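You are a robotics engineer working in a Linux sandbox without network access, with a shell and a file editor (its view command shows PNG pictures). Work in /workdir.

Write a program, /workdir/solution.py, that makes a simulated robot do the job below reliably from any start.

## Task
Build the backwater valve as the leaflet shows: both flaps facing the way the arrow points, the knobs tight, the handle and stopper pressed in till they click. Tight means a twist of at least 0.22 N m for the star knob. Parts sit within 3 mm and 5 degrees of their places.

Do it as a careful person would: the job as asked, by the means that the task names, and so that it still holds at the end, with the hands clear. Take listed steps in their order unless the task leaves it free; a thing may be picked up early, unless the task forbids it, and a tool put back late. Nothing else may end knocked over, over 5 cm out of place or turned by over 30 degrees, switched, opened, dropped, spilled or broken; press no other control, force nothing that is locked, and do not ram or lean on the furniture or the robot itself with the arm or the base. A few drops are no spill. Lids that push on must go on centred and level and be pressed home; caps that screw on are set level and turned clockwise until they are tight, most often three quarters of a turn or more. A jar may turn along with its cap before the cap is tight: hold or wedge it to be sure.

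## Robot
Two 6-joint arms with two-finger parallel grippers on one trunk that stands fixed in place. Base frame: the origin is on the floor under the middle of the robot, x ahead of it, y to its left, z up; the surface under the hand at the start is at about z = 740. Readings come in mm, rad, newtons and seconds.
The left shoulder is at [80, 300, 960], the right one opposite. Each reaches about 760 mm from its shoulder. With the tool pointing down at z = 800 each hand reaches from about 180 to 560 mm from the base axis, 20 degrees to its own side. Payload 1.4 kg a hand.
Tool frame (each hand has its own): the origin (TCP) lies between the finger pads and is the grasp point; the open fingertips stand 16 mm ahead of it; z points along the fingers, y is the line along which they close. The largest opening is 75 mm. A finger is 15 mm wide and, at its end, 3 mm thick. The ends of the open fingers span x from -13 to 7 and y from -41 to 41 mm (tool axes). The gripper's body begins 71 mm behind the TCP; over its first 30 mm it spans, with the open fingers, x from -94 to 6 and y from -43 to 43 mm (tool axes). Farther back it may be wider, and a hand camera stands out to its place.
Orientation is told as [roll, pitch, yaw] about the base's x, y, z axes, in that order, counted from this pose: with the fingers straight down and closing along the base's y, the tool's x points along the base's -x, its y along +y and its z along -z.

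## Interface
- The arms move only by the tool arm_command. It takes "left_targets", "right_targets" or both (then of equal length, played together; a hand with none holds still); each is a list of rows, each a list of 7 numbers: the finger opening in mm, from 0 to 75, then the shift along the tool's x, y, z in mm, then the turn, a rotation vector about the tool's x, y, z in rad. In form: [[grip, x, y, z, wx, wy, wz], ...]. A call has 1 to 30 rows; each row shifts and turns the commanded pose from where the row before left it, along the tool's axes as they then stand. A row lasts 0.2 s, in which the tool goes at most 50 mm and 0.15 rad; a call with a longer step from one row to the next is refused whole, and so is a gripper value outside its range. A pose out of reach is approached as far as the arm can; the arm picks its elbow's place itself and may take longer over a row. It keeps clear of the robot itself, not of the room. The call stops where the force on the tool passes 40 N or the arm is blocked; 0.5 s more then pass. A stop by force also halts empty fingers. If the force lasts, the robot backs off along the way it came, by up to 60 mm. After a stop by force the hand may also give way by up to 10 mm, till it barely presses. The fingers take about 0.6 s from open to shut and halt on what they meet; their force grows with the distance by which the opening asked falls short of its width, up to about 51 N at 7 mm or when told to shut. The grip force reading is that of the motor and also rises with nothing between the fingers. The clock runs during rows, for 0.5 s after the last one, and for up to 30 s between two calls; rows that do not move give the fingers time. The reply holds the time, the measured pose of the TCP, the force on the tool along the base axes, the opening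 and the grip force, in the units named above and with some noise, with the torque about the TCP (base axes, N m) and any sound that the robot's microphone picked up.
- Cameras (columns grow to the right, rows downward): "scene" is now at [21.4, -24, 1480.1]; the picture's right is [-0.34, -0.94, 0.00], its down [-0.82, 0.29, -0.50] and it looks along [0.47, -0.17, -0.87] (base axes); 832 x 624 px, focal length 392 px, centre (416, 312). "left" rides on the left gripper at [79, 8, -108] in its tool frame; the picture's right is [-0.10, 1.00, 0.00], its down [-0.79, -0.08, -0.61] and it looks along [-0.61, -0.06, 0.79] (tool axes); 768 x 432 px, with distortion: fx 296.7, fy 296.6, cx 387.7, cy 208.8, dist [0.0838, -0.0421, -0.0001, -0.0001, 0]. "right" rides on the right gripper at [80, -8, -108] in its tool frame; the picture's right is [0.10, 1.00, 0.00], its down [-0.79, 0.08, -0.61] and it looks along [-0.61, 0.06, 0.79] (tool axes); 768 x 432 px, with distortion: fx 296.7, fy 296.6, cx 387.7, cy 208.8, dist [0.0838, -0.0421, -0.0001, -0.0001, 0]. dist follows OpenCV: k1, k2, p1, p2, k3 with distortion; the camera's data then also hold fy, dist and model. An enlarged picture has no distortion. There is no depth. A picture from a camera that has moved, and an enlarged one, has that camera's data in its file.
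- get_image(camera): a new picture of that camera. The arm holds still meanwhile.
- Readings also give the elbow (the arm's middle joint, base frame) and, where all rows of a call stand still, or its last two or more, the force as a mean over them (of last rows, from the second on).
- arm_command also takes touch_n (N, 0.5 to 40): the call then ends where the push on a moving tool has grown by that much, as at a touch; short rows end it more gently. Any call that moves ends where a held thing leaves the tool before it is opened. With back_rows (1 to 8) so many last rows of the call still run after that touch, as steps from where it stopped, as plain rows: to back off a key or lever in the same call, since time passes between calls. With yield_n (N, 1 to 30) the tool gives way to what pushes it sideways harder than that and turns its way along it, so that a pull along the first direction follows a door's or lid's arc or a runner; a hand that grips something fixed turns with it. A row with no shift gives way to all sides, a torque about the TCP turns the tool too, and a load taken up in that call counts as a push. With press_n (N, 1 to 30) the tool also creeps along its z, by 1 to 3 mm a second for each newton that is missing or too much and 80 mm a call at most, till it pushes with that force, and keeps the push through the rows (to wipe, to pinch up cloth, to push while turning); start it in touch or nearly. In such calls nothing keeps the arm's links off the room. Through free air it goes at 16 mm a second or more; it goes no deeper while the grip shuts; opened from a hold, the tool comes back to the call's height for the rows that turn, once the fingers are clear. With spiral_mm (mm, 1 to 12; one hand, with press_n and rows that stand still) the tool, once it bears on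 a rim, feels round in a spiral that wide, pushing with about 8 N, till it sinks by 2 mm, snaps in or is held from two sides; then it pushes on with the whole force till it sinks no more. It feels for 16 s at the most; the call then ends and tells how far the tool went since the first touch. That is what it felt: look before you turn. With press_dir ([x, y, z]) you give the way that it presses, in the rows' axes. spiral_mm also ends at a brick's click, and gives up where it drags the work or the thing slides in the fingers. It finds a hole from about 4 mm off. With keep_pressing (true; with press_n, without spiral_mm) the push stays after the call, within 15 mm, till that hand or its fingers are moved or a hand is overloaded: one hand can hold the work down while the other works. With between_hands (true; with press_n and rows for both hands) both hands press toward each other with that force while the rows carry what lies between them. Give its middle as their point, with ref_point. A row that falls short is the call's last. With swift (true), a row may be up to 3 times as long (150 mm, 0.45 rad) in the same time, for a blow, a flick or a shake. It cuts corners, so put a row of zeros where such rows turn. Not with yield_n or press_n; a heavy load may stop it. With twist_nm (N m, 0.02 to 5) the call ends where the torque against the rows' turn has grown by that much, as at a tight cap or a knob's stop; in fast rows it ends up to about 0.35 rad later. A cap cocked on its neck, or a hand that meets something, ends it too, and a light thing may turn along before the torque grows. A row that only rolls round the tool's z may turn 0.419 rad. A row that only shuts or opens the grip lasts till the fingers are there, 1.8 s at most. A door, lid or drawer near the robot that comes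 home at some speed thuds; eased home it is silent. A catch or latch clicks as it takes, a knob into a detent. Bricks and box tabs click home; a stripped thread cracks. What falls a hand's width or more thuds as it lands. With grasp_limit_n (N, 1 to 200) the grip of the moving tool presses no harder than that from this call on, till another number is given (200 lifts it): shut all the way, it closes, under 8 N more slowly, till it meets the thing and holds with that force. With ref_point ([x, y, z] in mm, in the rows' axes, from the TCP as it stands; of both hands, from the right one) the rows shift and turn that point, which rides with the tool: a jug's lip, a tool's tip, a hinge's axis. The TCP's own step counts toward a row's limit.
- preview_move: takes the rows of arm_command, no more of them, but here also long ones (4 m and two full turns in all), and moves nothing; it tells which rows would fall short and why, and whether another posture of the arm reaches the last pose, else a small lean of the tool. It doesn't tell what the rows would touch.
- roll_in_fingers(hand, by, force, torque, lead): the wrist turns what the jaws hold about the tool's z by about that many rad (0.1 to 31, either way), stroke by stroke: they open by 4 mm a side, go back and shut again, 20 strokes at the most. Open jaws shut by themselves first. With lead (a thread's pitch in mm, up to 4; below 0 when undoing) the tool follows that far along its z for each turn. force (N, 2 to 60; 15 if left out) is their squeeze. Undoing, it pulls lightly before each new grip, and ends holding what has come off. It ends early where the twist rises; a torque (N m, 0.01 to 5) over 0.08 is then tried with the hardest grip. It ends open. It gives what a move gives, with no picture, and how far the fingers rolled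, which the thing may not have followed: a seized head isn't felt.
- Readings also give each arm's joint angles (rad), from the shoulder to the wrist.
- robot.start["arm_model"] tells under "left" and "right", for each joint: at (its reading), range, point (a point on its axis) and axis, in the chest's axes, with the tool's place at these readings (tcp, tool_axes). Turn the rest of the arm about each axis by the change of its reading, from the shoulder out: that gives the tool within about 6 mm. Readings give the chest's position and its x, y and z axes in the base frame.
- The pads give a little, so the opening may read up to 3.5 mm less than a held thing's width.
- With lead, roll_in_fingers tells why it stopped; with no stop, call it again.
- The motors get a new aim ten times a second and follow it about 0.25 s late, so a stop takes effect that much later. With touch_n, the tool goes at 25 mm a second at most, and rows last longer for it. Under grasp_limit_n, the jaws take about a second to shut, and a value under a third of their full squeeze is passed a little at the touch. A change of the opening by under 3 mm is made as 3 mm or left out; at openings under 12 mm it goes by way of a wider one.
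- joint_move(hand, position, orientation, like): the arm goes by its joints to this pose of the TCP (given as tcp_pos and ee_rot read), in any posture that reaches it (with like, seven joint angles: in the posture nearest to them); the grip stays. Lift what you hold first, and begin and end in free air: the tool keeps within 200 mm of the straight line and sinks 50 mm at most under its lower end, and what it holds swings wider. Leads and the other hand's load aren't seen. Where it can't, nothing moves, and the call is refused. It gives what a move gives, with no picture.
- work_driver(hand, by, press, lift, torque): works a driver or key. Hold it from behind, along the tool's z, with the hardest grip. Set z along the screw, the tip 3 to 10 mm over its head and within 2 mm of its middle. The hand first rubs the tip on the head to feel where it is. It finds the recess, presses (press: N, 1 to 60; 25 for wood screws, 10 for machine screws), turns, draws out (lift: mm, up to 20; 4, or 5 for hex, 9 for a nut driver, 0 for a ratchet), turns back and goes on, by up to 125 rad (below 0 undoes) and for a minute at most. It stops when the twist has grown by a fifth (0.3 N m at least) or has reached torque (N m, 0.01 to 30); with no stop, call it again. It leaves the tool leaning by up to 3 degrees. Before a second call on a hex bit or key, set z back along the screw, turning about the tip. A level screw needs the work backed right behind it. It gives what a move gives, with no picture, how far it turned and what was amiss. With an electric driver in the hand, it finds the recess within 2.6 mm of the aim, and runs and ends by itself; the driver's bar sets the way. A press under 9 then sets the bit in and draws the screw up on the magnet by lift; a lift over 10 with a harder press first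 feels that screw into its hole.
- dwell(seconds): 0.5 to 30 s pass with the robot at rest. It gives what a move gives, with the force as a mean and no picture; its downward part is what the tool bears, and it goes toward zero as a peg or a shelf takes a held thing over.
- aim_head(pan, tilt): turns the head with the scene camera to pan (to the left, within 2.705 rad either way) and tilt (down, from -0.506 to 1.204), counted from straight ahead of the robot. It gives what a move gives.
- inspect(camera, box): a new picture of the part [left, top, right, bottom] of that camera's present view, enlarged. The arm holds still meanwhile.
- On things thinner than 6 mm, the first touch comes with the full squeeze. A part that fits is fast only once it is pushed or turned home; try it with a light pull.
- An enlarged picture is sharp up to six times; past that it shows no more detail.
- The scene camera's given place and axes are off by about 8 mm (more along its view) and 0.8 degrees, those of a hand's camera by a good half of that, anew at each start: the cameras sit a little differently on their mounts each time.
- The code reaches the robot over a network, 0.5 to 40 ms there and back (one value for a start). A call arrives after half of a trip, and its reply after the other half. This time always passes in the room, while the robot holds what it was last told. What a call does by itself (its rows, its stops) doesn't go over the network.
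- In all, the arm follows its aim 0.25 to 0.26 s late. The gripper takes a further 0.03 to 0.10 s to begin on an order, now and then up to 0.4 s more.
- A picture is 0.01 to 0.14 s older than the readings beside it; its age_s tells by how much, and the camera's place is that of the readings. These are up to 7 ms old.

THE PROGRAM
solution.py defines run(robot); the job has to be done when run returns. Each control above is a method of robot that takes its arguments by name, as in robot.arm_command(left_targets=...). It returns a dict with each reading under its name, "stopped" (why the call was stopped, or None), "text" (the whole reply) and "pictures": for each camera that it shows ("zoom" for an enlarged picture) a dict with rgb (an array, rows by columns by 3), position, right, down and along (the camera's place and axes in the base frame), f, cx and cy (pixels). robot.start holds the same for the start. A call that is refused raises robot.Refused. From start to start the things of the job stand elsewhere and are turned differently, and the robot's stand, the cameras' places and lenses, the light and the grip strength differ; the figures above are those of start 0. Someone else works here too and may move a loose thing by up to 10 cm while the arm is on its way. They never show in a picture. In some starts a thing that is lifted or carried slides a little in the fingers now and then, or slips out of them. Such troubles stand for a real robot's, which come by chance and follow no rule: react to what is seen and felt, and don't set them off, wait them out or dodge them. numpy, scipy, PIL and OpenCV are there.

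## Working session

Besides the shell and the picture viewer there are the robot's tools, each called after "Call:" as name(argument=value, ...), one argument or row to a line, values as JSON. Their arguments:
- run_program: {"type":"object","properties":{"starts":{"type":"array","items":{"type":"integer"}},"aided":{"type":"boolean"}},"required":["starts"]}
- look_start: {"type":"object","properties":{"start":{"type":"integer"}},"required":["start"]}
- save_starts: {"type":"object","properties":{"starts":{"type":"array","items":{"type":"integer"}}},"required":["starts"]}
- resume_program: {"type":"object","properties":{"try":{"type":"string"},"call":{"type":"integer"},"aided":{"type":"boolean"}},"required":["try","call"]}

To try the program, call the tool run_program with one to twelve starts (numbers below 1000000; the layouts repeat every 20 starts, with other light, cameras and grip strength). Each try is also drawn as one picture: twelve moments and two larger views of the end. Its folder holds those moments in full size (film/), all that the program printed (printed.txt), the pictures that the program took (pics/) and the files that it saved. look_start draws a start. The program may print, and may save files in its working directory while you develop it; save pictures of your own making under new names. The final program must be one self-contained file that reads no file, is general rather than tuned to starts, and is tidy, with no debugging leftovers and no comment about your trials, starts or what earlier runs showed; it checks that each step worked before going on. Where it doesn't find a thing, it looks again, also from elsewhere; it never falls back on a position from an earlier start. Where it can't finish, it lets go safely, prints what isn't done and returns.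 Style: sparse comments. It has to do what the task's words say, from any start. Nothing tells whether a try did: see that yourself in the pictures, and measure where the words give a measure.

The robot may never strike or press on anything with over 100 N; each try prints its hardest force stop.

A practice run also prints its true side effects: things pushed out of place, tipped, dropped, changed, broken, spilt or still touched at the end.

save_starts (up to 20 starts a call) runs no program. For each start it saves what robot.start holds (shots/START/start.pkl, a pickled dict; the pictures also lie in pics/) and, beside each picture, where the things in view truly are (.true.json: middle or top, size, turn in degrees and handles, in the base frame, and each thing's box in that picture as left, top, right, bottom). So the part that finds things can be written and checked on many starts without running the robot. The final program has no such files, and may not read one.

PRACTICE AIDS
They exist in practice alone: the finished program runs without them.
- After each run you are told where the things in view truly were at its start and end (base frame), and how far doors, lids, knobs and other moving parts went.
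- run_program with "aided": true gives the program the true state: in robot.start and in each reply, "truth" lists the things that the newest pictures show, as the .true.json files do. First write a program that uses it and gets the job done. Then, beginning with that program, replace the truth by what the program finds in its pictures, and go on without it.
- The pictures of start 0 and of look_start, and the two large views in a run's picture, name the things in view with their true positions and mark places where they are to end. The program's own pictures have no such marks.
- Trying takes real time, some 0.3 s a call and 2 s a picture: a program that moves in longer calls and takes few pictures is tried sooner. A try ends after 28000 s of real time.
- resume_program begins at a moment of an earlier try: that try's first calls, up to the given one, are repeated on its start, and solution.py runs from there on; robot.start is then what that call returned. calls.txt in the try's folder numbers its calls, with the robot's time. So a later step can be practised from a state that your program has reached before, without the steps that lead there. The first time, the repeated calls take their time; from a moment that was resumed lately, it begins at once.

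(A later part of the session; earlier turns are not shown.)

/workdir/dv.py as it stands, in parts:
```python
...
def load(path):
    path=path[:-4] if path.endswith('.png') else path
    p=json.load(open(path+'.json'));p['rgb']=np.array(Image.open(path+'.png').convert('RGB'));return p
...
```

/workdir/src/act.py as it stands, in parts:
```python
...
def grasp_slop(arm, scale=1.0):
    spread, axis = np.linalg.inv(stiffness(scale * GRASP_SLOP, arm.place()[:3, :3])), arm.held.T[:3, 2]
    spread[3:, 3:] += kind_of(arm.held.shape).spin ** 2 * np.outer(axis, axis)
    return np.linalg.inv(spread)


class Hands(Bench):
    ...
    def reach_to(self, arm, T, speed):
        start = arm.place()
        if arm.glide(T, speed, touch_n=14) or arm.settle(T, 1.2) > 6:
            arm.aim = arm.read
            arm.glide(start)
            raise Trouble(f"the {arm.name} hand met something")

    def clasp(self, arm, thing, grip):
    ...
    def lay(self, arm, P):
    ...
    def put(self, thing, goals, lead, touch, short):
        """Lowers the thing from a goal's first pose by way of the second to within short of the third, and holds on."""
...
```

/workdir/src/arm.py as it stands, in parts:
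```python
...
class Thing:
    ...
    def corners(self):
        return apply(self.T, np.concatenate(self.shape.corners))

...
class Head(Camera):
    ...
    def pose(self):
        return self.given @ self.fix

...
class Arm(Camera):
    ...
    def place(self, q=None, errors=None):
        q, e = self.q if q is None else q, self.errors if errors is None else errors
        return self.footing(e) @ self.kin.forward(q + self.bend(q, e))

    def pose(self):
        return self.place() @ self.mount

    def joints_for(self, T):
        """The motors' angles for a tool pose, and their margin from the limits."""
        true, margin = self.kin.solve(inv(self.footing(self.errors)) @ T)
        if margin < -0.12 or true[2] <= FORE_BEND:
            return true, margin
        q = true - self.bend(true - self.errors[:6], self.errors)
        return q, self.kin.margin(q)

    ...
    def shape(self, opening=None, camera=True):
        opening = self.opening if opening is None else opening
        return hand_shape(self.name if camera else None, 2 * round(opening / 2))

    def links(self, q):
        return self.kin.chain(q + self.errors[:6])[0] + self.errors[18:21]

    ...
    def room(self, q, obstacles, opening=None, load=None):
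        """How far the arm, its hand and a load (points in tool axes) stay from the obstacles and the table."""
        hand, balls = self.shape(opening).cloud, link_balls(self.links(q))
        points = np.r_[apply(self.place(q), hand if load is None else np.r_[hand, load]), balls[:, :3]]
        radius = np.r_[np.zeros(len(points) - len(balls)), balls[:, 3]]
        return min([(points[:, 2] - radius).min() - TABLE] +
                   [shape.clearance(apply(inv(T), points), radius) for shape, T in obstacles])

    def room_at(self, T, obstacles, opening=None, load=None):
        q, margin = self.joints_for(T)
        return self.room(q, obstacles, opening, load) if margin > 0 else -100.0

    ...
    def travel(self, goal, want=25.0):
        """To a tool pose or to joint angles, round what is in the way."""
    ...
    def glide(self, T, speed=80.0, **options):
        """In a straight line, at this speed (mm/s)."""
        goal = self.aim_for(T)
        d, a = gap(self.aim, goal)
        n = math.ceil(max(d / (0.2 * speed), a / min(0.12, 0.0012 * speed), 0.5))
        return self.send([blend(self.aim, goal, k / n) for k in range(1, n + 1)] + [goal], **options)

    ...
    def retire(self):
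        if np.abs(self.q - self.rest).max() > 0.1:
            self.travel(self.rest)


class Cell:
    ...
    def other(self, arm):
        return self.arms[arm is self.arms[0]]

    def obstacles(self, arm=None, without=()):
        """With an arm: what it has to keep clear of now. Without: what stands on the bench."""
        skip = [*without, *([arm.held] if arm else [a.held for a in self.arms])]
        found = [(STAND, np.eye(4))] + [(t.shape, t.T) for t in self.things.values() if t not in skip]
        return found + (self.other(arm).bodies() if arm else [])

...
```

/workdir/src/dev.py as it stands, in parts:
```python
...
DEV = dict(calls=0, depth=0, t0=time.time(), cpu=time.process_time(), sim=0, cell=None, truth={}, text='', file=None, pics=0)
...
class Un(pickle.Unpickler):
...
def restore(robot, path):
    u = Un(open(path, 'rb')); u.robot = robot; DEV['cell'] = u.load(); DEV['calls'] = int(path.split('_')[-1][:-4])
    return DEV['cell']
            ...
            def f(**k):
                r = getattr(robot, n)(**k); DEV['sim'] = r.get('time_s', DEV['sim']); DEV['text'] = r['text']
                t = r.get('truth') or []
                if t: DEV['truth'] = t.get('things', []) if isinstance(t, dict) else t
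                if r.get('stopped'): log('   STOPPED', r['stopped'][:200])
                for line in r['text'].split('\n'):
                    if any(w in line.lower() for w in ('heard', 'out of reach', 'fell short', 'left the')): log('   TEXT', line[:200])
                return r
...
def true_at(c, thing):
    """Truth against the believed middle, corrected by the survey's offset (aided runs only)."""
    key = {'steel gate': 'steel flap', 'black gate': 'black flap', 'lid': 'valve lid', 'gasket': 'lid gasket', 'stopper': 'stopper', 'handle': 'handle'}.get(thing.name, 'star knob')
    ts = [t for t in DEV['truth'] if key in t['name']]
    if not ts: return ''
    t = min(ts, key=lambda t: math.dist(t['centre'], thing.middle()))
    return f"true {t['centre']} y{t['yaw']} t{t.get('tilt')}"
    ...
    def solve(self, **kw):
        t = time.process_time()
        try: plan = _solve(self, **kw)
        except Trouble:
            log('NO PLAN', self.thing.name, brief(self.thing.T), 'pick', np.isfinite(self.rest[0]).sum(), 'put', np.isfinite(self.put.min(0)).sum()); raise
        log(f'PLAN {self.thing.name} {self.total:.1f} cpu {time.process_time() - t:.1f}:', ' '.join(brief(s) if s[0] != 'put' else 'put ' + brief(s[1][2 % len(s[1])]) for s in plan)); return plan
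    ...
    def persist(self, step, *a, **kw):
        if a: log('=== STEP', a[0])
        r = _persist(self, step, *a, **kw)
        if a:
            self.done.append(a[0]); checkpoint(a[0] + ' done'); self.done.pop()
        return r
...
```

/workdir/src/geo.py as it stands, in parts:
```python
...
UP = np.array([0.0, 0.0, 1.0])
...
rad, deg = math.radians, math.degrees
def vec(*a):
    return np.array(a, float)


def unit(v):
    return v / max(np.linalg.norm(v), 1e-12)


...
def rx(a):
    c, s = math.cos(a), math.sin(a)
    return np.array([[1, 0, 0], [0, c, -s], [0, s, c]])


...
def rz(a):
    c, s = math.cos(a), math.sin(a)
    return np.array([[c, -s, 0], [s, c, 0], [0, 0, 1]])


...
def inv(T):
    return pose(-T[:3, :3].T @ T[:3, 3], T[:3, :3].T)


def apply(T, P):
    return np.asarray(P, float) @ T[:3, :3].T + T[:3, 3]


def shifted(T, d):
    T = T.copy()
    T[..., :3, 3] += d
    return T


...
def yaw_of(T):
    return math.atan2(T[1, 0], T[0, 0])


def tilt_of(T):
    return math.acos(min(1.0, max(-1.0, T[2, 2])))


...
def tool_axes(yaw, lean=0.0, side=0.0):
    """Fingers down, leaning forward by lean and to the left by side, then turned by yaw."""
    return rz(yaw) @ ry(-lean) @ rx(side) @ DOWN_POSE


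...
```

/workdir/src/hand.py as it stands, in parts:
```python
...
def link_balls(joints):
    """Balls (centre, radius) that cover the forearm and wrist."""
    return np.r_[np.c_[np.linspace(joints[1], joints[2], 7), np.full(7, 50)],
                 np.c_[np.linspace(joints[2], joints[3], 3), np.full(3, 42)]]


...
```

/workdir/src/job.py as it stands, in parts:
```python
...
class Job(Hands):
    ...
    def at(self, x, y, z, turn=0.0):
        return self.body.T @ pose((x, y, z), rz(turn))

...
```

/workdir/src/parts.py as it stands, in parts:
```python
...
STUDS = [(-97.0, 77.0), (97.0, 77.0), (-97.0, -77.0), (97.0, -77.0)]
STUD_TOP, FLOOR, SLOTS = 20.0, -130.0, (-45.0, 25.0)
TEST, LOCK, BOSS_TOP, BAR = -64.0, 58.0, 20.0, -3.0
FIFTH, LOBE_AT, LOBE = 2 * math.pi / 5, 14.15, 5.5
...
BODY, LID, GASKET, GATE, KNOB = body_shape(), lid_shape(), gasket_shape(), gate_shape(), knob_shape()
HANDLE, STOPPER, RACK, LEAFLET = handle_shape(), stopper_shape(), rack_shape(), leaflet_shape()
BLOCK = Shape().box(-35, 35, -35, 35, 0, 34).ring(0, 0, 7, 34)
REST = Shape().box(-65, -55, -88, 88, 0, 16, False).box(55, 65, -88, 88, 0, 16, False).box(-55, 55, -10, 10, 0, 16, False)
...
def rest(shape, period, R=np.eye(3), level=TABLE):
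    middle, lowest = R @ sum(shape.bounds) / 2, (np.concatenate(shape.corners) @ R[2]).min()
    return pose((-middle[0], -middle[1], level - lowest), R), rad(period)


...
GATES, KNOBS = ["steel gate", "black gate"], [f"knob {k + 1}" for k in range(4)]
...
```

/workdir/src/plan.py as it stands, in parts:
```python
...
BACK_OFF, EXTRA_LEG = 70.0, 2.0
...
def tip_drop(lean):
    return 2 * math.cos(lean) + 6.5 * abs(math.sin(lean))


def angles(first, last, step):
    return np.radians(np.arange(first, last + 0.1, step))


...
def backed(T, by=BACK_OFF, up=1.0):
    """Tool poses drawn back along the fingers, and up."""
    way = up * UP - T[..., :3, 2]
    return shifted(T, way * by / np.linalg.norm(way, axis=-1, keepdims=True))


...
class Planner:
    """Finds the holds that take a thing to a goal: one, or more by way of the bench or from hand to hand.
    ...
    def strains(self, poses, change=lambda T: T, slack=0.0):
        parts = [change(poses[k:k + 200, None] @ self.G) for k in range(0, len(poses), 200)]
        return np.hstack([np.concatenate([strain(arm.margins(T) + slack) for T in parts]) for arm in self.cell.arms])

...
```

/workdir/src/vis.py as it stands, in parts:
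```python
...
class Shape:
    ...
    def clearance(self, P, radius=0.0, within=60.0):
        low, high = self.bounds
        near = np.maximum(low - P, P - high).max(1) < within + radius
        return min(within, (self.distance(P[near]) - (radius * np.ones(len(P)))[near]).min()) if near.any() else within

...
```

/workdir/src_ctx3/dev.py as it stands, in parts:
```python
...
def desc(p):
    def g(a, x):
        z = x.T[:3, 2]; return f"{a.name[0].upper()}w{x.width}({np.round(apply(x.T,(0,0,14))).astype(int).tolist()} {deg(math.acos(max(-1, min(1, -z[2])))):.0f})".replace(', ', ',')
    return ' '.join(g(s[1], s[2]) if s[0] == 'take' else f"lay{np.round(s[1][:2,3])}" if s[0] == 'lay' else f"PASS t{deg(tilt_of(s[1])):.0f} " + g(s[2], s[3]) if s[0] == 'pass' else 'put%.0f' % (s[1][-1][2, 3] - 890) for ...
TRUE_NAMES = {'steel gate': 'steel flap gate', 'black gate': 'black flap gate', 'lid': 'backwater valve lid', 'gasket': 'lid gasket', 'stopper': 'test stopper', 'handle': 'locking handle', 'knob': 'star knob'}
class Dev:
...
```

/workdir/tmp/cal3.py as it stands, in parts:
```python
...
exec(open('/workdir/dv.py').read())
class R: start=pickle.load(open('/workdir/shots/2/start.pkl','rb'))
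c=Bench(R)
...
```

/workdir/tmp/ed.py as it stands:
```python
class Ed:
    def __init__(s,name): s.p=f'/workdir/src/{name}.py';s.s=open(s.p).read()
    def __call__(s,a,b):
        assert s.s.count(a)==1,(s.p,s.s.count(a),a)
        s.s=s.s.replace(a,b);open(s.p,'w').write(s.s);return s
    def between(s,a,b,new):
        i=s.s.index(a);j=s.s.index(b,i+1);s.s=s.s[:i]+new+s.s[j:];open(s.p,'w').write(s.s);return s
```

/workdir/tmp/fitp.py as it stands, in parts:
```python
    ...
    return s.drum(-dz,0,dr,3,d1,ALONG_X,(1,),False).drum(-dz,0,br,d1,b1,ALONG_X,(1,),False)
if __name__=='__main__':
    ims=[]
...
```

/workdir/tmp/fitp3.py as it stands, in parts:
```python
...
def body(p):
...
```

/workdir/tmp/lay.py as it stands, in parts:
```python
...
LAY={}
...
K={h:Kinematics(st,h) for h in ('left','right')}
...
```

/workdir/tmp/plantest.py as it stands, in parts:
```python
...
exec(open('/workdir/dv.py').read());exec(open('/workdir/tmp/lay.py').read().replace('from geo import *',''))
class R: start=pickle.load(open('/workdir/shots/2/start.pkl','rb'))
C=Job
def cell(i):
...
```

```bash
cd /workdir; cat tmp/lay.py; cat tmp/wr.py | head -20; sed -n 100,139p runs/017_start0/log.txt | cut -c1-200
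```

```text
import sys,json,pickle,os; sys.path.insert(0,'/workdir/src')
from geo import *
np.set_printoptions(precision=1,suppress=True,linewidth=170)
LAY={}
for i in range(20):
    if not os.path.exists(f'/workdir/shots/{i}'): continue
    seen={}
    for c in ['scene','left','right']:
        for t in json.load(open(f'/workdir/shots/{i}/pics/000_{c}.true.json'))['things']:
            seen[(t['name'],tuple(t['centre']))]=t
    L={}
    for t in seen.values(): L.setdefault(t['name'],[]).append(t)
    b=L['lever block'][0];y=rad(b['yaw'])
    p=vec(*b['centre'][:2],890)+rz(y+math.pi/2)@vec(155,250,0)
    L['body']=pose(p,rz(y));LAY[i]=L
st=pickle.load(open('/workdir/shots/0/start.pkl','rb'))
K={h:Kinematics(st,h) for h in ('left','right')}
def P(t,z): return pose((*t['centre'][:2],z),rz(rad(t['yaw'])))
def mg(h,Ts): return min(K[h].solve(T)[1] for T in Ts)
import os;os.environ['MODS']='geo vis parts hand arm sur'
exec(open('/workdir/dv.py').read());exec(open('/workdir/src/dev.py').read())
FLOW_MARKS=LID_MARKS=None
for r,(a,b) in {'016_start0':(13,14),'016_start13':(26,27),'016_start15':(12,13),'016_start4':(13,34)}.items():
    ds=[noted(f'runs/{r}/n{k:04d}_way_GATE.pkl') for k in (a,b)]
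    for d,o in (ds,ds[::-1]):
        v=d['view'];v.blocks={k:x for k,x in v.blocks.items() if 'gate' not in k};v.blocks['o']=(GATE,o['fit'].T,.5);out=''
        for T in (d['fit'].T,d['fit'].T@pose(R=rz(math.pi))):
            f=fit_edges(GATE,T,[v],[4,4,2,.01,.01,.03],5,spacing=3);m=fit_edges(GATE_SORT.marks,f.T,[v],[.3,.3,.3,.002,.002,.003],3,spacing=3)
            out+=f' | yaw {deg(yaw_of(T)):.0f} {f.support:.2f}/{f.count} marks {m.support:.2f}/{m.count}'
        print(r,brightness(Thing('x',GATE,d['fit'].T),v),out)
  50    90s     R travel [ 0.63 -0.09  1.89  1.38  0.52 -0.93] 50 -> None | at [ -66.2 -170.4  135.1] lag [ 0.1 -0.7 -0.7] open 74.9 F [ 0. -0. -0.] Tq [-0.01  0.   -0.02] 
  51    90s     ~ sight_body BODY sup 0.89 n 412 moved [-1.5 -0.7  1.1 -0.1 -0.2  0.3]
  52    92s     R travel [ 0.3   0.48  1.34  1.04  0.58 -1.25] 50 -> None | at [-41.4  41.3 106.9] lag [1.  0.  0.3] open 74.9 F [-2.  0. -1.] Tq [-0.01 -0.02  0.  ] 
  53    92s     ~ sight_body BODY sup 0.92 n 319 moved [-0.5  0.2  2.4 -0.  -0.2 -0.3]
  55   101s     R travel [-0.35  0.53  0.97  1.38 -0.37  1.06] 50 -> None | at [ 10.9  26.9 157.6] lag [-0.3 -0.1 -0.9] open 74.9 F [ 2. -1.  1.] Tq [0.   0.02 0.02] 
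  56   101s     ~ sight_body BODY sup 0.92 n 362 moved [-0.1  0.1  0.8 -0.2  0.2 -0.4]
  57   104s     R travel [ 0.54 -0.16  1.76  1.39  0.66  1.61] 50 -> None | at [-110.3 -152.9  150.9] lag [-1.2 -0.5  0.6] open 74.9 F [1. 1. 1.] Tq [ 0.01  0.02 -0.03] 
  58   104s     ~ sight_body BODY sup 0.88 n 725 moved [ 0.2 -2.4  0.5 -0.1 -0.4  0.1]
  59   109s     R travel [-0.54 -0.21  2.3   0.22 -0.6   1.47] 50 -> None | at [ 16.8 -46.  120.5] lag [ 0.5  1.  -0.4] open 74.9 F [-0. -0.  1.] Tq [ 0.03  0.01 -0.03] 
  60   109s     ~ sight_body BODY sup 0.83 n 386 moved [-0.8  1.6 -0.8 -0.3  0.3  0.1]
  60   109s   `calibrate -> None errors [ 0.  -0.1  0.5  3.1 -1.8  0.9] [ 4.1 -1.4 -1.2] n 8 cpu 3.7
  61   114s   R travel [-1.2 -0.3  1.7  1.2  0.   0. ] -> None | at [ 189.9 -303.6  184.9] lag [ 1.  -1.5 -0.7] open 74.9 F [-1.  0.  1.] Tq [ 0.   -0.02  0.  ] 
  61   114s   search .
  61   114s     uncover
  61   114s     `uncover -> False  
  61   114s     peer
  62   121s       R travel [ 0.09  0.74  0.72  0.99  0.26 -1.41] 50 -> None | at [ -3.4 168.2 161. ] lag [-0.4  0.3 -1.5] open 74.9 F [-2. -1. -1.] Tq [ 0.01 -0.02  0.  ] 
  62   121s       scan right
  63   121s         review . ()
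  63   121s         guesses KNOB . -> (fit0.89/43)  
  63   121s         confirm knob 4 KNOB right fit0.89/43
  64   121s           ~ way KNOB sup 0.65 n 223 share [1.   0.99] <-68.1,164.7,-148.7 y95 t1>
  64   121s         `confirm -> knob 4  
  64   121s     `peer -> True  cpu 2.1
  65   129s     R travel [-1.2 -0.3  1.7  1.2  0.   0. ] -> None | at [ 190.6 -303.7  185.2] lag [ 1.  -2.2 -0.3] open 74.9 F [ 0. -1.  1.] Tq [-0.01  0.01  0.01] 
  65   129s   thing leaflet <383.6,289.0,-153.1 y-13 t2> [ 757.5 -720.1  869.2] yaw -103.0 
  65   129s   thing lid <341.0,21.2,-150.1 y1 t0> [ 483.4 -679.1  757.6] yaw -88.3 
  65   129s   thing gasket <-314.1,-153.7,-134.4 y1 t0> [305.5 -24.9 757.1] yaw -88.3 
  65   129s   thing steel gate <-363.4,41.8,-141.2 y-120 t2> [496.7  27.7 813.8] yaw 149.8 
  65   129s   thing black gate <-327.5,103.5,-142.5 y-121 t2> [558.4  -7.7 812.5] yaw 149.7 
  65   129s   thing knob 1 <-113.1,-144.1,-149.8 y-28 t1> [ 315.6 -227.1  752.7] yaw -117.6 
  65   129s   thing knob 2 <155.1,-123.7,-149.6 y-81 t1> [ 336.4 -494.3  752.9] yaw -171.0 
  65   129s   thing knob 3 <60.4,-129.6,-149.7 y-32 t1> [ 330.7 -400.5  752.7] yaw -121.9 
  65   129s   thing handle <130.5,-173.2,-132.5 y10 t99> [ 260.5 -474.6  753.3] yaw -79.5 
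  65   129s   thing stopper <383.0,-123.7,-152.0 y-63 t1> [ 338.8 -721.6  753.2] yaw -152.7 
  65   129s   thing block <252.7,-154.0,-152.6 y-90 t0> [ 307.8 -591.6  754.4] yaw -179.7 
  65   129s   thing knob 4 <-68.1,164.7,-148.7 y95 t1> [ 626.5 -269.4  753.8] yaw 5.6 
  65   129s   body [ 460.7 -338.2  890. ] -89.73
  65   129s === CHECKPOINT survey real 128s cpu 27s pics 35
  65   129s `survey -> None  cpu 26.9
```

```bash
cd /workdir; cat > tmp/ld.py <<'E'
import os,sys;os.environ['MODS']='geo vis parts hand arm sur plan act job'
exec(open('/workdir/dv.py').read());exec(open('/workdir/src/dev.py').read())
DEV['file']=open('/dev/null','w')
class R0: start=None; Refused=Exception
def state(path):
    c=restore(R0,path); DEV['cell']=None; return c
E
cat > tmp/k4.py <<'E'
exec(open('/workdir/tmp/ld.py').read())
for st in ('65','281','571'):
    c=state(f'runs/017_start0/state_{st}.pkl');k=c.things['knob 4'];ob=c.obstacles(without=[k]);arm=c.arms[1];out=[]
    print(st,list(c.things))
    for yaw,lean,side in itertools.product(angles(0,345,15),angles(-15,60,7.5),angles(-30,30,10)):
        R=tool_axes(yaw,lean,side);T=pose(k.T[:3,3]+(0,0,12)-14*R[:,2],R)
        q,m=arm.joints_for(T)
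        if m>0.0:
            r=arm.room(q,ob,52)
            if r>0: out.append((min(r,10)/100+min(m,.3),deg(yaw),deg(lean),deg(side),m,r,arm.joints_for(backed(T))[1],arm.room_at(backed(T),ob,52),arm.joints_for(shifted(T,30*UP))[1]))
    for o in sorted(out)[::-1][:14]: print(np.round(o,2))
    print(len(out))
E
python3 tmp/k4.py
```

```text
65 ['body', 'leaflet', 'lid', 'gasket', 'steel gate', 'black gate', 'knob 1', 'knob 2', 'knob 3', 'handle', 'stopper', 'block', 'rack', 'rest', 'knob 4']
[  0.37 300.    52.5    0.     0.63   6.94   0.61  -2.05   0.63]
[   0.36   75.     45.      0.      0.32    5.81   -0.01 -100.      0.25]
[  0.36  75.     7.5  -10.     0.38   5.55   0.29  -1.89   0.3 ]
[  0.36 285.     7.5   10.     0.44   5.55   0.35  -1.86   0.36]
[  0.35 300.    30.     0.     0.37   4.83   0.24  -1.     0.29]
[ 0.35 60.   30.    0.    0.53  4.8   0.48 -2.9   0.48]
[  0.34 315.    52.5  -10.     0.63   3.91   0.61  -0.95   0.63]
[  0.34 315.    45.   -10.     0.65   3.79   0.61  -0.71   0.62]
[  0.34 285.    15.    10.     0.55   3.51   0.49  -1.68   0.49]
[  0.33  90.    15.   -10.     0.51   3.5    0.42   1.05   0.45]
[  0.33  75.    15.   -10.     0.57   3.48   0.52  -1.68   0.51]
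[  0.33 270.    15.    10.     0.47   3.47   0.35   1.35   0.4 ]
[  0.33 105.    15.   -10.     0.29   3.52   0.17   2.21   0.29]
[  0.32 270.     7.5   10.     0.5    2.43   0.4    1.33   0.44]
42
281 ['body', 'leaflet', 'knob 1', 'knob 2', 'knob 3', 'handle', 'stopper', 'block', 'rack', 'rest', 'knob 4', 'steel gate', 'black gate', 'gasket', 'lid']
[  0.37 300.    52.5    0.     0.63   6.94   0.61  -2.82   0.63]
[  0.36  75.     7.5  -10.     0.38   5.55   0.29  -1.89   0.3 ]
[  0.36 285.     7.5   10.     0.44   5.55   0.35  -1.86   0.36]
[   0.35   75.     45.      0.      0.32    5.1    -0.01 -100.      0.25]
[  0.35 300.    30.     0.     0.37   4.83   0.24  -3.61   0.29]
[ 0.35 60.   30.    0.    0.53  4.8   0.48 -3.66  0.48]
[  0.34 315.    52.5  -10.     0.63   3.91   0.61  -0.95   0.63]
[  0.32  60.    15.   -10.     0.57   2.43   0.55  -1.81   0.51]
[  0.32 315.    45.   -10.     0.65   2.     0.61  -0.71   0.62]
[  0.31 300.    15.    10.     0.57   1.47   0.54  -1.8    0.52]
[  0.31 315.    37.5  -10.     0.4    1.24   0.3    0.15   0.34]
[  0.31 105.    15.   -10.     0.29   2.03   0.17  -1.99   0.29]
[  0.31 300.     7.5   10.     0.29   2.24   0.16  -0.33   0.17]
[  0.31  75.   -15.   -20.     0.39   0.69   0.36  -2.56   0.35]
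32
571 ['body', 'leaflet', 'handle', 'stopper', 'block', 'rack', 'rest', 'knob 4', 'steel gate', 'black gate', 'gasket', 'lid', 'knob 1', 'knob 2', 'knob 3']
[   0.35   75.     45.      0.      0.32    5.1    -0.01 -100.      0.25]
[ 0.35 60.   30.    0.    0.53  4.8   0.48 -3.66  0.48]
[  0.34 285.     7.5   10.     0.44   4.44   0.35  -1.86   0.36]
[  0.32 315.    45.   -10.     0.65   2.     0.61  -1.08   0.62]
[  0.31 300.    15.    10.     0.57   1.47   0.54  -1.8    0.52]
[  0.31 315.    37.5  -10.     0.4    1.24   0.3    0.15   0.34]
[  0.31 105.    15.   -10.     0.29   2.03   0.17  -1.99   0.29]
[  0.31 300.     7.5   10.     0.29   2.24   0.16  -0.33   0.17]
[  0.31  75.     7.5  -10.     0.38   0.88   0.29  -1.89   0.3 ]
[  0.31  75.   -15.   -20.     0.39   0.69   0.36  -3.11   0.35]
[   0.31  285.      0.     10.      0.24    6.34   -0.01 -100.      0.09]
[  0.31 285.    52.5   10.     0.61   0.61   0.59  -3.55   0.61]
[  0.3  285.    15.    10.     0.55   0.27   0.49  -4.06   0.49]
[  0.3   90.    15.   -10.     0.51   0.1    0.42  -2.35   0.45]
22
```

```bash
cd /workdir; cat > tmp/l2.py <<'E'
exec(open('/workdir/tmp/lay.py').read())
for i,L in LAY.items():
    B=inv(L['body']);f=lambda t:tuple(np.round(apply(B,t['centre'])[:2]).astype(int).tolist())
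    print(i,'body',L['body'][:2,3].round(),round(deg(yaw_of(L['body']))),'K',[f(t) for t in L.get('star knob',[])],'H',[(f(t),t['tilt']) for t in L.get('locking handle',[])],'S',[f(t) for t in L.get('test stopper',[])],'L',[f(t) for t in L.get('backwater valve lid',[])])
E
python3 tmp/l2.py; grep -h " thing \| body \[" runs/017_start13/log.txt runs/017_start15/log.txt runs/016_start4/log.txt | cut -c12-100
```

```text
0 body [ 470. -340.] -90 K [(-113, -146), (156, -124), (-67, 163), (61, -130)] H [((136, -200), 98)] S [] L [(340, 21)]
1 body [570. -90.] -90 K [(-24, -191), (51, -225), (335, -160), (99, -130)] H [((190, -120), 0)] S [(468, -164)] L [(385, 18)]
2 body [570. -40.] -90 K [(-105, -220), (-9, -213), (137, -172), (-88, -154)] H [((181, -89), 98)] S [(35, -136)] L [(375, 30)]
3 body [570.  10.] -90 K [(25, -159), (-178, -162), (130, -228), (-66, -196)] H [((353, -205), 98)] S [(381, -122)] L [(311, 29)]
4 body [432. 374.] -45 K [(147, -134), (107, -231), (-71, -166)] H [((266, -227), 98)] S [(420, -152)] L [(338, 1)]
5 body [570. -40.] -90 K [(-47, -132), (-89, -207), (27, -186), (442, -175)] H [((168, -215), 98)] S [(152, -124)] L [(305, 19)]
6 body [ 570. -140.] -90 K [(-25, -174), (68, -151), (-106, -171), (284, -238)] H [((148, -170), 98)] S [(376, -137)] L [(291, 15)]
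8 body [570. -40.] -90 K [(-225, -20), (341, -189), (-38, -191)] H [((72, -211), 98)] S [(140, -115)] L [(328, 7)]
9 body [570. -90.] -90 K [(181, -145), (-19, -228), (100, -197), (-178, -96)] H [((334, -188), 98)] S [(6, -134)] L [(326, 26)]
10 body [570. -40.] -90 K [(-52, -248), (-58, -176), (279, -231), (384, -186)] H [((160, -183), 98)] S [(266, -19)] L [(446, 30)]
11 body [570.  10.] -90 K [(-161, -173), (348, -136), (71, -130), (-71, -159)] H [((101, -221), 98)] S [(463, -128)] L [(305, 41)]
12 body [570. -90.] -90 K [(-130, -166), (-39, -163), (53, -186), (-103, -245)] H [((126, -154), 98)] S [(361, -209)] L [(424, -64)]
13 body [361. 445.] -45 K [(79, -138), (-143, 129), (188, -226)] H [((492, -48), 98)] S [(350, -190)] L [(313, 15)]
14 body [470. 260.] -90 K [(-115, -202), (101, -138), (-6, 187), (177, -181)] H [((401, -172), 98)] S [(308, -240)] L [(353, 14)]
15 body [ 374. -432.] -135 K [(-26, -144), (-19, -219), (53, -190)] H [((152, 121), 98)] S [(410, -159)] L [(364, 22)]
16 body [570.  10.] -90 K [(1, -214), (-6, -134), (-101, -152), (242, -231)] H [((175, -152), 98)] S [(286, -75)] L [(433, 4)]
17 body [570. -40.] -90 K [(-152, -148), (28, -195), (169, -242), (-62, -170)] H [((361, -136), 98)] S [(449, -123)] L [(285, 34)]
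18 body [570. -90.] -90 K [(102, -122), (215, -50), (347, -200)] H [((-25, -200), 98)] S [(420, -170)] L [(399, -9)]
19 body [570.  10.] -90 K [(44, -157), (-40, -123), (123, -229), (-110, -170)] H [((226, 3), 98)] S [(157, -138)] L [(442, -74)]
   thing leaflet <277.6,293.5,-151.6 y-17 t1> [768.4 467.1 870.9] yaw -61.8 
   thing lid <313.3,15.1,-150.1 y-2 t0> [597.7 241.4 757.6] yaw -46.0 
   thing knob 1 <-57.5,-131.5,-150.1 y-14 t1> [231.2 395.3 752.4] yaw -58.3 
   thing knob 2 <78.4,-139.2,-149.7 y-18 t1> [322.7 294.6 752.8] yaw -62.5 
   thing knob 3 <187.8,-226.6,-149.4 y-71 t1> [338.5 155.5 753.1] yaw -115.3 
   thing handle <462.9,-45.7,-134.0 y87 t98> [680.9  72.5 752.2] yaw 42.5 
   thing stopper <351.3,-189.1,-150.1 y-46 t1> [481.7  69.  755.2] yaw -90.0 
   thing block <251.0,-153.8,-152.1 y-0 t0> [434.8 164.4 754.9] yaw -44.5 
   thing gasket <-280.3,-145.5,-143.5 y5 t2> [ 61.5 542.4 748. ] yaw -39.2 
   thing steel gate <-289.8,98.6,-138.0 y-77 t2> [223.1 718.9 817. ] yaw -121.8 
   thing black gate <-309.9,176.2,-145.6 y-77 t3> [263.  787.3 809.3] yaw -121.4 
   thing knob 4 <-142.9,132.1,-146.7 y-44 t1> [354.1 643.  755.7] yaw -88.7 
   body [363.5 450.  890. ] -44.44
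   thing leaflet <298.3,300.1,-150.9 y-9 t1> [ 372.3 -858.6  871.6] yaw -144.1 
   thing gasket <-279.7,-94.2,-133.3 y-31 t0> [ 508.7 -173.3  758.2] yaw -167.1 
   thing steel gate <-292.8,105.6,-139.5 y-81 t2> [ 653.9 -303.8  815.5] yaw 143.4 
   thing black gate <-307.6,181.6,-143.9 y-80 t3> [ 716.1 -347.7  811. ] yaw 144.1 
   thing knob 1 <-16.7,-218.8,-148.9 y-23 t1> [ 232.5 -268.9  753.6] yaw -158.5 
   thing knob 2 <-24.4,-144.7,-149.3 y-9 t1> [ 290.1 -316.8  753.2] yaw -144.1 
   thing knob 3 <54.0,-189.0,-149.8 y-6 t1> [ 203.1 -340.1  752.6] yaw -141.3 
   thing lid <364.3,22.6,-150.3 y-5 t0> [ 130.6 -707.5  757.4] yaw -140.2 
   thing stopper <411.5,-158.2,-150.9 y-48 t1> [ -29.7 -611.2  754.3] yaw 176.9 
   thing block <250.2,-154.5,-151.0 y0 t0> [  88.1 -501.1  756. ] yaw -135.6 
   thing knob 4 <-62.4,147.2,-150.9 y89 t0> [ 523.5 -498.7  751.5] yaw -46.2 
   thing handle <161.9,93.3,-132.5 y-164 t98> [ 349.  -630.2  753.8] yaw 60.3 
   body [ 374.9 -436.3  890. ] -135.57
   thing leaflet <288.8,298.1,-149.9 y-11 t3> [843.7 401.7 872.5] yaw -55.0 193.0
   thing lid <339.3,1.2,-149.7 y174 t0> [668.8 149.2 758. ] yaw 129.6 216.0
   thing gasket <-260.5,-129.6,-134.1 y18 t0> [146.7 472.2 757.4] yaw -26.1 24.0
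   thing steel gate <-298.1,80.8,-140.9 y-112 t2> [261.8 647.7 814.1] yaw -156.1 18.0
   thing knob 1 <147.2,-135.5,-149.0 y-43 t1> [435.8 183.3 753.5] yaw -87.5 52.5
   thing knob 2 <106.3,-230.9,-148.8 y-48 t1> [340.1 143.  753.7] yaw -92.5 65.0
   thing knob 3 <-70.0,-168.0,-149.0 y-13 t1> [257.8 311.1 753.4] yaw -57.4 50.0
   thing handle <295.4,-233.1,-132.9 y-101 t98> [458.4  34.4 753. ] yaw -145.4 169.5
   thing stopper <423.3,-150.4,-152.2 y-51 t1> [623.6 -18.2 753.1] yaw -95.5 156.5
   thing block <251.3,-153.6,-152.5 y-0 t0> [497.9  99.1 754.5] yaw -44.1 181.5
   thing black gate <-272.0,147.9,-142.4 y-112 t2> [326.8 677.7 812.6] yaw -156.2 96.5
   thing knob 4 <-53.8,194.5,-149.3 y-87 t0> [519.8 560.4 753.2] yaw -130.8 42.0
   body [424.1 384.2 890. ] -44.05
```

```bash
cd /workdir; cat > tmp/k5.py <<'E'
exec(open('/workdir/tmp/plantest.py').read().split("if __name__")[0])
CASES={0:(-67,163),14:(-6,187),15:(-62,147),13:(-143,129),4:(-54,194),8:(-225,-20)}
for i,(x,y) in CASES.items():
    c=cell(i);K=c.at(x,y,-150);ob=[(BODY,c.body.T),(LID,c.at(0,0,3))];out=[]
    for ai,arm in enumerate(c.arms):
      for yaw,lean,side in itertools.product(angles(0,354,6),angles(-15,60,7.5),angles(0,0,10)):
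        R=tool_axes(yaw,lean,side);T=pose(K[:3,3]+(0,0,6+tip_drop(lean))-14*R[:,2],R)
        q,m=arm.joints_for(T)
        if m>0.035:
            P=apply(T,arm.shape(52).cloud);b=link_balls(arm.links(q))
            rh=min(s.clearance(apply(inv(O),P)) for s,O in ob);rl=min(s.clearance(apply(inv(O),b[:,:3]),b[:,3]) for s,O in ob)
            if rh>0 and rl>-15: out.append((min(rh,rl+10,20),ai,deg(yaw),deg(lean),m,rh,rl,P[:,2].min()-740))
    print('L',i,len(out))
    for o in sorted(out)[::-1][:7]: print(np.round(o,2))
E
python3 tmp/k5.py
```

```text
L 0 17
[10.2  1.  60.  30.   0.3 10.2  3.   6. ]
[  9.9   1.  294.   45.    0.3   9.9   1.1   6. ]
[ 8.6  1.  66.  37.5  0.4  9.1 -1.4  6. ]
[ 8.1  1.  72.  45.   0.2  8.1 -0.8  6. ]
[  7.4   1.  294.   52.5   0.4   7.4  17.2   6. ]
[  6.3   1.  300.   52.5   0.7   6.3   9.6   6. ]
[  3.7   1.  294.   60.    0.5   3.7  12.3 -12.1]Traceback (most recent call last):
  File "/workdir/tmp/k5.py", line 4, in <module>
    c=cell(i);K=c.at(x,y,-150);ob=[(BODY,c.body.T),(LID,c.at(0,0,3))];out=[]
  File "<string>", line 6, in cell
  File "<string>", line 1965, in __init__
  File "<string>", line 1727, in __init__
  File "<string>", line 1187, in __init__
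  File "<string>", line 1120, in __init__
  File "<string>", line 889, in __init__
  File "<string>", line 831, in __init__
AttributeError: 'numpy.ndarray' object has no attribute 'start'. Did you mean: 'sort'?
```

```bash
cd /workdir; sed -i 's/^class R: start/class RB: start/; s/c=C(R);/c=C(RB);/' tmp/plantest.py; python3 tmp/k5.py
```

```text
L 0 17
[10.2  1.  60.  30.   0.3 10.2  3.   6. ]
[  9.9   1.  294.   45.    0.3   9.9   1.1   6. ]
[ 8.6  1.  66.  37.5  0.4  9.1 -1.4  6. ]
[ 8.1  1.  72.  45.   0.2  8.1 -0.8  6. ]
[  7.4   1.  294.   52.5   0.4   7.4  17.2   6. ]
[  6.3   1.  300.   52.5   0.7   6.3   9.6   6. ]
[  3.7   1.  294.   60.    0.5   3.7  12.3 -12.1]Traceback (most recent call last):
  File "/workdir/tmp/k5.py", line 4, in <module>
    c=cell(i);K=c.at(x,y,-150);ob=[(BODY,c.body.T),(LID,c.at(0,0,3))];out=[]
  File "<string>", line 8, in cell
TypeError: 'numpy.ndarray' object is not callable
```

```bash
cd /workdir; sed -i 's/P=apply(T,arm.shape(52).cloud)/W=apply(T,arm.shape(52).cloud)/; s/apply(inv(O),P))/apply(inv(O),W))/; s/P\[:,2\].min()/W[:,2].min()/' tmp/k5.py; python3 tmp/k5.py
```

```text
L 0 17
[10.2  1.  60.  30.   0.3 10.2  3.   6. ]
[  9.9   1.  294.   45.    0.3   9.9   1.1   6. ]
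[ 8.6  1.  66.  37.5  0.4  9.1 -1.4  6. ]
[ 8.1  1.  72.  45.   0.2  8.1 -0.8  6. ]
[  7.4   1.  294.   52.5   0.4   7.4  17.2   6. ]
[  6.3   1.  300.   52.5   0.7   6.3   9.6   6. ]
[  3.7   1.  294.   60.    0.5   3.7  12.3 -12.1]
L 14 10
[ 16.    0.  306.   37.5   0.4  16.    9.    6. ]
[ 10.4   0.  312.   37.5   0.6  10.4   2.9   6. ]
[ 10.4   0.  300.   45.    0.5  10.4   1.7   6. ]
[ 7.7  0.  48.  37.5  0.4  7.7  2.9  6. ]
[  3.2   0.  294.   52.5   0.3   8.   -6.8   6. ]
[  3.1   0.  306.   45.    0.7   3.8  -6.9   6. ]
[ 2.7  0.  54.  45.   0.4  2.7 -3.6  6. ]
L 15 115
[ 20.    1.  234.    0.    0.3  20.5  19.9   6. ]
[ 20.    1.  228.    0.    0.2  20.5  15.3   6. ]
[20.   1.  42.   0.   0.4 20.5 15.3  6. ]
[20.   1.  36.   0.   0.3 20.5 19.9  6. ]
[20.   1.  30.   0.   0.3 20.5 24.4  6. ]
[ 18.9   1.  222.    0.    0.1  18.9  10.7   6. ]
[ 18.3   1.  234.   -7.5   0.4  18.3  23.2   6.2]
L 13 139
[20.   0.  30.  -7.5  0.3 20.4 44.5  6.2]
[20.   0.  12.   0.   0.6 20.5 31.9  6. ]
[20.   0.   6.   0.   0.6 20.5 29.2  6. ]
[20.   0.   0.   0.   0.6 20.5 26.1  6. ]
[19.6  0.  36.  -7.5  0.2 19.6 43.9  6.2]
[19.4  0.  42.  -7.5  0.2 19.4 43.4  6.2]
[ 19.    0.  354.    0.    0.6  19.   22.7   6. ]
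L 4 139
[ 20.    0.  354.   30.    1.1  24.3  19.8   6. ]
[ 20.    0.  354.   22.5   0.9  33.7  31.    6. ]
[ 20.    0.  354.   15.    0.6  29.9  42.8   6. ]
[ 20.    0.  348.   37.5   1.1  24.9  11.    6. ]
[ 20.    0.  348.   30.    1.1  35.1  20.3   6. ]
[ 20.    0.  348.   22.5   0.8  33.7  34.2   6. ]
[ 20.    0.  348.   15.    0.5  36.2  44.1   6. ]
L 8 124
[ 20.    0.  330.   60.    0.7  22.6  60.  -12.1]
[ 20.    0.  324.   60.    0.8  27.2  60.  -12.1]
[ 20.    0.  318.   60.    0.9  32.   60.  -12.1]
[ 20.    0.  318.   52.5   1.   21.6  60.    6. ]
[ 20.    0.  312.   60.    0.9  37.2  60.  -12.1]
[ 20.    0.  312.   52.5   0.9  25.6  60.    6. ]
[ 20.    0.  306.   60.    0.8  39.6  60.  -12.1]
```

```bash
cd /workdir; cat > tmp/x1.py <<'E'
exec(open('/workdir/tmp/ed.py').read())
e=Ed('parts'); e("STUD_TOP, FLOOR, SLOTS = 20.0, -130.0,","STUD_TOP, FLOOR, SLOTS = 20.0, -132.0,")
e=Ed('job')
e("self.obstacles(arm), 60, 2)[:1]","self.obstacles(arm), 55, 2)[:1]")
e("""                if np.linalg.norm(thing.corners() - apply(right, corners), axis=1).max() < 2.8:
""","""                off = thing.corners() - apply(right, corners)
                if np.linalg.norm(off[:, :2], axis=1).max() < 3 and -5 < off[:, 2].min() and off[:, 2].max() < 2.6:
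""")
e("for end in np.arange(FLOOR, -85, 10)]","for end in np.arange(FLOOR, -85, 10.5)]")
e("""    def build(self):
        self.persist(self.survey, tries=2)
""","""    def number_knobs(self):
        \"\"\"The knob farthest behind the body goes on first, while no other is in the arm's way.\"\"\"
        for name, knob in zip(KNOBS, sorted(map(self.things.get, KNOBS), key=lambda knob: -(inv(self.body.T) @ knob.T)[1, 3])):
            knob.name, self.things[name] = name, knob

    def build(self):
        self.persist(self.survey, tries=2)
        self.number_knobs()
""")
e=Ed('arm')
e("""    def route(self, goal, want, slope):
""","""    def way_out(self, T, obstacles, opening=None):
        \"\"\"The direction in which the open hand is best drawn back from this pose, and the room it has there.\"\"\"
        ways = [unit(up * UP - T[:3, 2]) for up in (1, 0, 9)]
        ways += [unit(way + 0.45 * rz(a)[:, 0]) for way in ways[::2] for a in np.arange(6) * math.pi / 3]
        best = (ways[0], -math.inf)
        for way in ways:
            room = math.inf
            for by, more in ((BACK_OFF, -4), (30, 0), (12, 1)):
                room = min(room, self.room_at(shifted(T, by * way), obstacles, opening) + more) if room > max(best[1], 0) else room
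            best = max(best, (way, room), key=lambda option: option[1])
            if best[1] > 4.5:
                break
        return best

    def route(self, goal, want, slope):
""")
e("LEVERS = vec(600, 600, 450, 300, 230, 170)\n","LEVERS = vec(600, 600, 450, 300, 230, 170)\nBACK_OFF = 60.0\n")
e=Ed('plan')
e("BACK_OFF, EXTRA_LEG = 70.0, 2.0","EXTRA_LEG = 2.0")
e("""        T, obstacles = P @ grip.T, self.obstacles + [(self.thing.shape, P)]
        return min(arm.room_at(T, self.obstacles, grip.opening), arm.room_at(backed(T, 12), obstacles, grip.opening) + 1,
                   arm.room_at(backed(T, 35), obstacles, grip.opening), arm.room_at(backed(T), obstacles, grip.opening) - 4,
                   arm.room_at(shifted(T, self.kind.lift * UP), self.obstacles, grip.width))
""","""        T = P @ grip.T
        room = min(arm.room_at(T, self.obstacles, grip.opening), arm.room_at(shifted(T, self.kind.lift * UP), self.obstacles, grip.width))
        return min(room, arm.way_out(T, self.obstacles + [(self.thing.shape, P)], grip.opening)[1]) if room > 2 else room
""")
e("""        cost = np.maximum.reduce([self.strains(poses), self.strains(poses, backed, 0.02) / 2,
""","""        cost = np.maximum.reduce([self.strains(poses), np.minimum(self.strains(poses, backed, 0.02) / 2, 1.0),
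""")
e=Ed('act')
e("""        arm.travel(backed(planned @ grip.T))
""","""        way, _ = arm.way_out(planned @ grip.T, self.obstacles(), grip.opening)
        arm.travel(shifted(planned @ grip.T, BACK_OFF * way))
""")
e("self.reach_to(arm, backed(T @ grip.T, by), 60 if by else 25)\n        self.clasp(arm, thing, grip)\n        return True","self.reach_to(arm, shifted(T @ grip.T, by * way), 60 if by else 25)\n        self.clasp(arm, thing, grip)\n        return True")
e("""        thing.T = P
        arm.glide(backed(arm.place(), 50))
""","""        thing.T = P
        self.draw_back(arm)
""")
e("""        arm.aim = arm.read
        arm.glide(backed(arm.place(), 50))
        self.other(arm).retire()
""","""        self.draw_back(arm)
        self.other(arm).retire()
""")
e("""    def grab(self, thing, arm, grip):
""","""    def draw_back(self, arm):
        arm.aim = arm.read
        arm.glide(shifted(arm.place(), 50 * arm.way_out(arm.place(), self.obstacles())[0]))

    def grab(self, thing, arm, grip):
""")
e("""        slid = fits[1].support > fits[0].support + 0.08
        fit = fits[slid]
        if fit.support > 0.3:
""","""        slid = fits[1].support > fits[0].support + 0.08 and fits[1].count > 60
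        fit = fits[slid]
        seen = fit.support > 0.3 and fit.count > 30
        if seen:
""")
e("return fit.info * (fit.support > 0.3) + grasp_slop(arm)","return fit.info * seen + grasp_slop(arm)")
E
python3 tmp/x1.py
cat > tmp/plantest.py <<'E'
import os,sys;os.environ['MODS']='geo vis parts hand arm sur plan act job'
exec(open('/workdir/dv.py').read());exec(open('/workdir/tmp/lay.py').read().replace('from geo import *','').replace('def P(','def P_(').replace('K={','K_={'))
class RB: start=pickle.load(open('/workdir/shots/2/start.pkl','rb'))
HID={4:(-54,194),13:(-57,-131),15:(-62,147)}
def cell(i):
    c=Job(RB);L=LAY[i];c.body=c.things['body']=Thing('body',BODY,L['body']);c.top=(L['body']@pose((0,110,-150)),vec(640,370))
    for n,m,s,z in (('steel flap gate','steel gate',GATE,750),('black flap gate','black gate',GATE,750),('backwater valve lid','lid',LID,740),('lid gasket','gasket',GASKET,756),('lever block','block',BLOCK,740),('test stopper','stopper',STOPPER,740)):
        if n in L: c.things[m]=Thing(m,s,P_(L[n][0],z))
    for g in ('steel gate','black gate'): c.things[g].T=c.things[g].T@pose((-4,0,0))
    c.things['rest']=Thing('rest',REST,shifted(c.things['gasket'].T,-16*UP));c.things['rack']=Thing('rack',RACK,c.things['steel gate'].T@pose((-35,0,-10)))
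    c.things['leaflet']=Thing('leaflet',LEAFLET,c.at(*{0:(383,289),13:(278,293),15:(298,300),4:(289,298)}.get(i,(300,300)),-150,-.2))
    Ks=[P_(t,740) for t in L['star knob']]+([c.at(*HID[i],-150)] if i in HID else [])
    for k,T in enumerate(sorted(Ks,key=lambda T:-(inv(c.body.T)@T)[1,3])): c.things[f'knob {k+1}']=Thing(f'knob {k+1}',KNOB,T)
    if i==0: c.things['stopper']=Thing('stopper',STOPPER,c.at(383,-124,-150))
    t=L['locking handle'][0];Rr=rz(rad(t['yaw']))@rx(rad(t['tilt']));c.things['handle']=Thing('handle',HANDLE,pose(vec(*t['centre'])-Rr@vec(0,0,29),Rr))
    return c
def desc(p):
    def g(a,x):
        z=x.T[:3,2];return f"{a.name[0].upper()}w{x.width:.0f}({np.round(apply(x.T,(0,0,14))).astype(int).tolist()} {deg(math.acos(-z[2])):.0f})".replace(', ',',')
    o=[]
    for s in p:
        o.append(g(s[1],s[2]) if s[0]=='take' else f"lay{np.round(s[1][:2,3])}" if s[0]=='lay' else f"PASS t{deg(tilt_of(s[1])):.0f} "+g(s[2],s[3]) if s[0]=='pass' else 'put%.0f'%(s[1][-1][2,3]-890))
    return ' '.join(o)
def goals(c,name):
    at=c.at
    if 'gate' in name:
        x=SLOTS[name[0]=='b'];return [((e-FLOOR)/40,[at(x,0,z) for z in (22,8,e)]) for e in np.arange(FLOOR, -85, 10.5)]
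    if name=='gasket': return [(0,[at(0,0,z,a) for z in (42,25,8.5)]) for a in (0,math.pi)]
    if name=='lid': return [(0,[at(0,0,z) for z in (42,25,3)])]
    if name=='handle': return [(0,[at(LOCK,0,z,a) for z in (43,27,-9)]) for a in (0,math.pi)]
    if name=='stopper': return [(0,[at(TEST,0,z,a) for z in (43,27,10.5)]) for a in angles(0,345,15)]
    x,y=STUDS[int(name[-1])-1];return [(0,[at(x,y,z,a-t) for z,t in ((40,0),(24,0),(12,0),(11,FIFTH/2),(11,FIFTH))]) for a in angles(0,348,12)]
if __name__=='__main__':
  only=sys.argv[2].split(',') if len(sys.argv)>2 else None
  for i in (map(int,sys.argv[1].split(',')) if sys.argv[1]!='all' else LAY):
    c=cell(i);print('--',i)
    for n in ['steel gate','black gate','gasket','lid']+KNOBS+['handle','stopper']:
        if n not in c.things: continue
        G=goals(c,n);t0=time.time()
        if not only or any(o in n for o in only):
            try: pl=Planner(c,c.things[n],G);p=pl.solve();print(f'  {n:10} {pl.total:.1f} {time.time()-t0:.1f}s',desc(p),flush=True)
            except Trouble as e: print(f'  {n:10} FAIL {time.time()-t0:.1f}s pick',np.isfinite(pl.rest[0]).sum(),'put',np.isfinite(pl.put.min(0)).sum(),flush=True)
        c.things[n].T=G[0][1][-1]
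        if n=='gasket': c.things[n].T=c.body.T
E
python3 tmp/plantest.py 0,14,15,13,4
```

```text
-- 0
  steel gate 5.4 2.7s Lw44([-3,0,123] 30) PASS t70 Rw6([0,-41,97] 60) put-90
  black gate 5.4 2.0s Lw44([-7,0,125] 90) PASS t101 Rw6([0,-41,97] 38) put-100
  gasket     0.2 0.7s Rw28([96,0,-2] 15) put8
  lid        0.0 0.1s Rw14([-3,7,17] 30) put3
  knob 1     FAIL 4.7s pick 0 put 180
  knob 2     0.1 0.3s Rw37([0,-2,11] 30) put11
  knob 3     0.1 0.6s Rw37([-1,-1,12] 38) put11
  knob 4     0.1 0.3s Rw37([1,3,10] 15) put11
  handle     0.7 0.2s Rw56([0,-2,46] 68) put-9
  stopper    0.0 4.6s Rw26([0,0,20] 15) put10
-- 14
  steel gate 6.4 2.1s Lw44([-3,0,123] 30) PASS t53 Rw6([0,41,97] 90) PASS t80 Lw14([0,5,116] 30) put-132
  black gate 6.4 2.4s Lw44([-4,0,124] 38) PASS t57 Rw6([0,41,97] 90) PASS t80 Lw14([0,5,116] 30) put-132
  gasket     0.2 0.6s Lw28([96,0,-1] 23) put8
  lid        0.0 0.0s Lw14([-3,7,17] 30) put3
  knob 1     0.6 0.6s Lw38([1,1,12] 38) put11
  knob 2     0.1 0.2s Lw37([-2,0,12] 38) put11
  knob 3     0.0 0.1s Lw37([1,-4,8] 0) put11
  knob 4     0.0 0.1s Lw37([4,0,8] 0) put11
  handle     0.7 0.1s Rw56([0,-3,47] 75) put-9
  stopper    0.0 2.4s Lw26([0,0,20] 15) put10
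-- 15
  steel gate 0.0 0.1s Rw44([-5,0,125] 45) put-132
  black gate 6.4 2.2s Rw44([-6,0,125] 68) PASS t78 Lw6([0,41,97] 23) PASS t93 Rw14([0,9,118] 60) put-132
  gasket     0.2 0.6s Rw26([0,-77,-3] 8) put8
  lid        0.0 0.0s Rw14([-3,2,15] 8) put3
  knob 1     0.4 0.7s Rw37([0,-1,12] 45) put11
  knob 2     0.1 0.4s Rw37([-2,0,12] 38) put11
  knob 3     0.5 1.0s Rw37([-4,3,10] 15) put11
  knob 4     0.0 0.1s Rw37([-3,-3,8] 0) put11
  handle     3.3 3.0s Rw56([0,-3,48] 98) lay[  17. -730.] Rw56([0,-2,46] 60) put-9
  stopper    0.0 6.0s Rw26([0,0,20] 15) put10
-- 13
  steel gate 0.9 0.0s Lw6([0,-41,97] 8) put-132
  black gate 6.4 2.4s Lw44([-3,0,123] 23) PASS t57 Rw6([0,41,97] 90) PASS t80 Lw14([0,5,116] 30) put-132
  gasket     0.2 0.4s Lw28([-96,0,-3] 8) put8
  lid        0.0 0.0s Lw14([-3,5,16] 23) put3
  knob 1     0.2 0.6s Lw37([-1,-1,12] 45) put11
  knob 2     0.5 0.8s Lw37([-2,0,12] 52) put11
  knob 3     0.1 0.6s Lw37([-2,0,12] 38) put11
  knob 4     0.0 0.1s Lw37([-3,-2,8] 0) put11
  handle     4.0 1.8s Lw11([0,-3,24] 150) lay[-22. 639.] Lw56([0,-3,47] 75) put-9
  stopper    0.0 6.4s Lw26([0,0,20] 15) put10
-- 4
  steel gate 6.4 2.5s Lw44([-3,0,123] 23) PASS t57 Rw6([0,41,97] 90) PASS t80 Lw14([0,5,116] 30) put-132
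  black gate 4.5 1.9s Lw14([0,-5,116] 30) PASS t73 Rw6([0,-41,97] 75) put-90
  gasket     0.2 0.2s Lw26([0,77,-1] 23) put8
  lid        5.5 0.5s Lw23([58,0,15] 30) lay[152. 790.] Lw14([-3,2,15] 8) put3
  knob 1     0.1 0.1s Lw37([-2,-2,10] 15) put11
  knob 2     0.1 0.1s Lw37([-2,-2,10] 23) put11
  knob 3     0.0 0.1s Lw37([1,4,8] 0) put11
  knob 4     0.0 0.1s Lw37([-3,-2,9] 8) put11
  handle     3.7 3.8s Lw11([0,-5,21] 90) lay[ 50. 745.] Lw56([0,-3,47] 75) put-9
  stopper    0.1 0.7s Lw26([0,0,23] 52) put10
```

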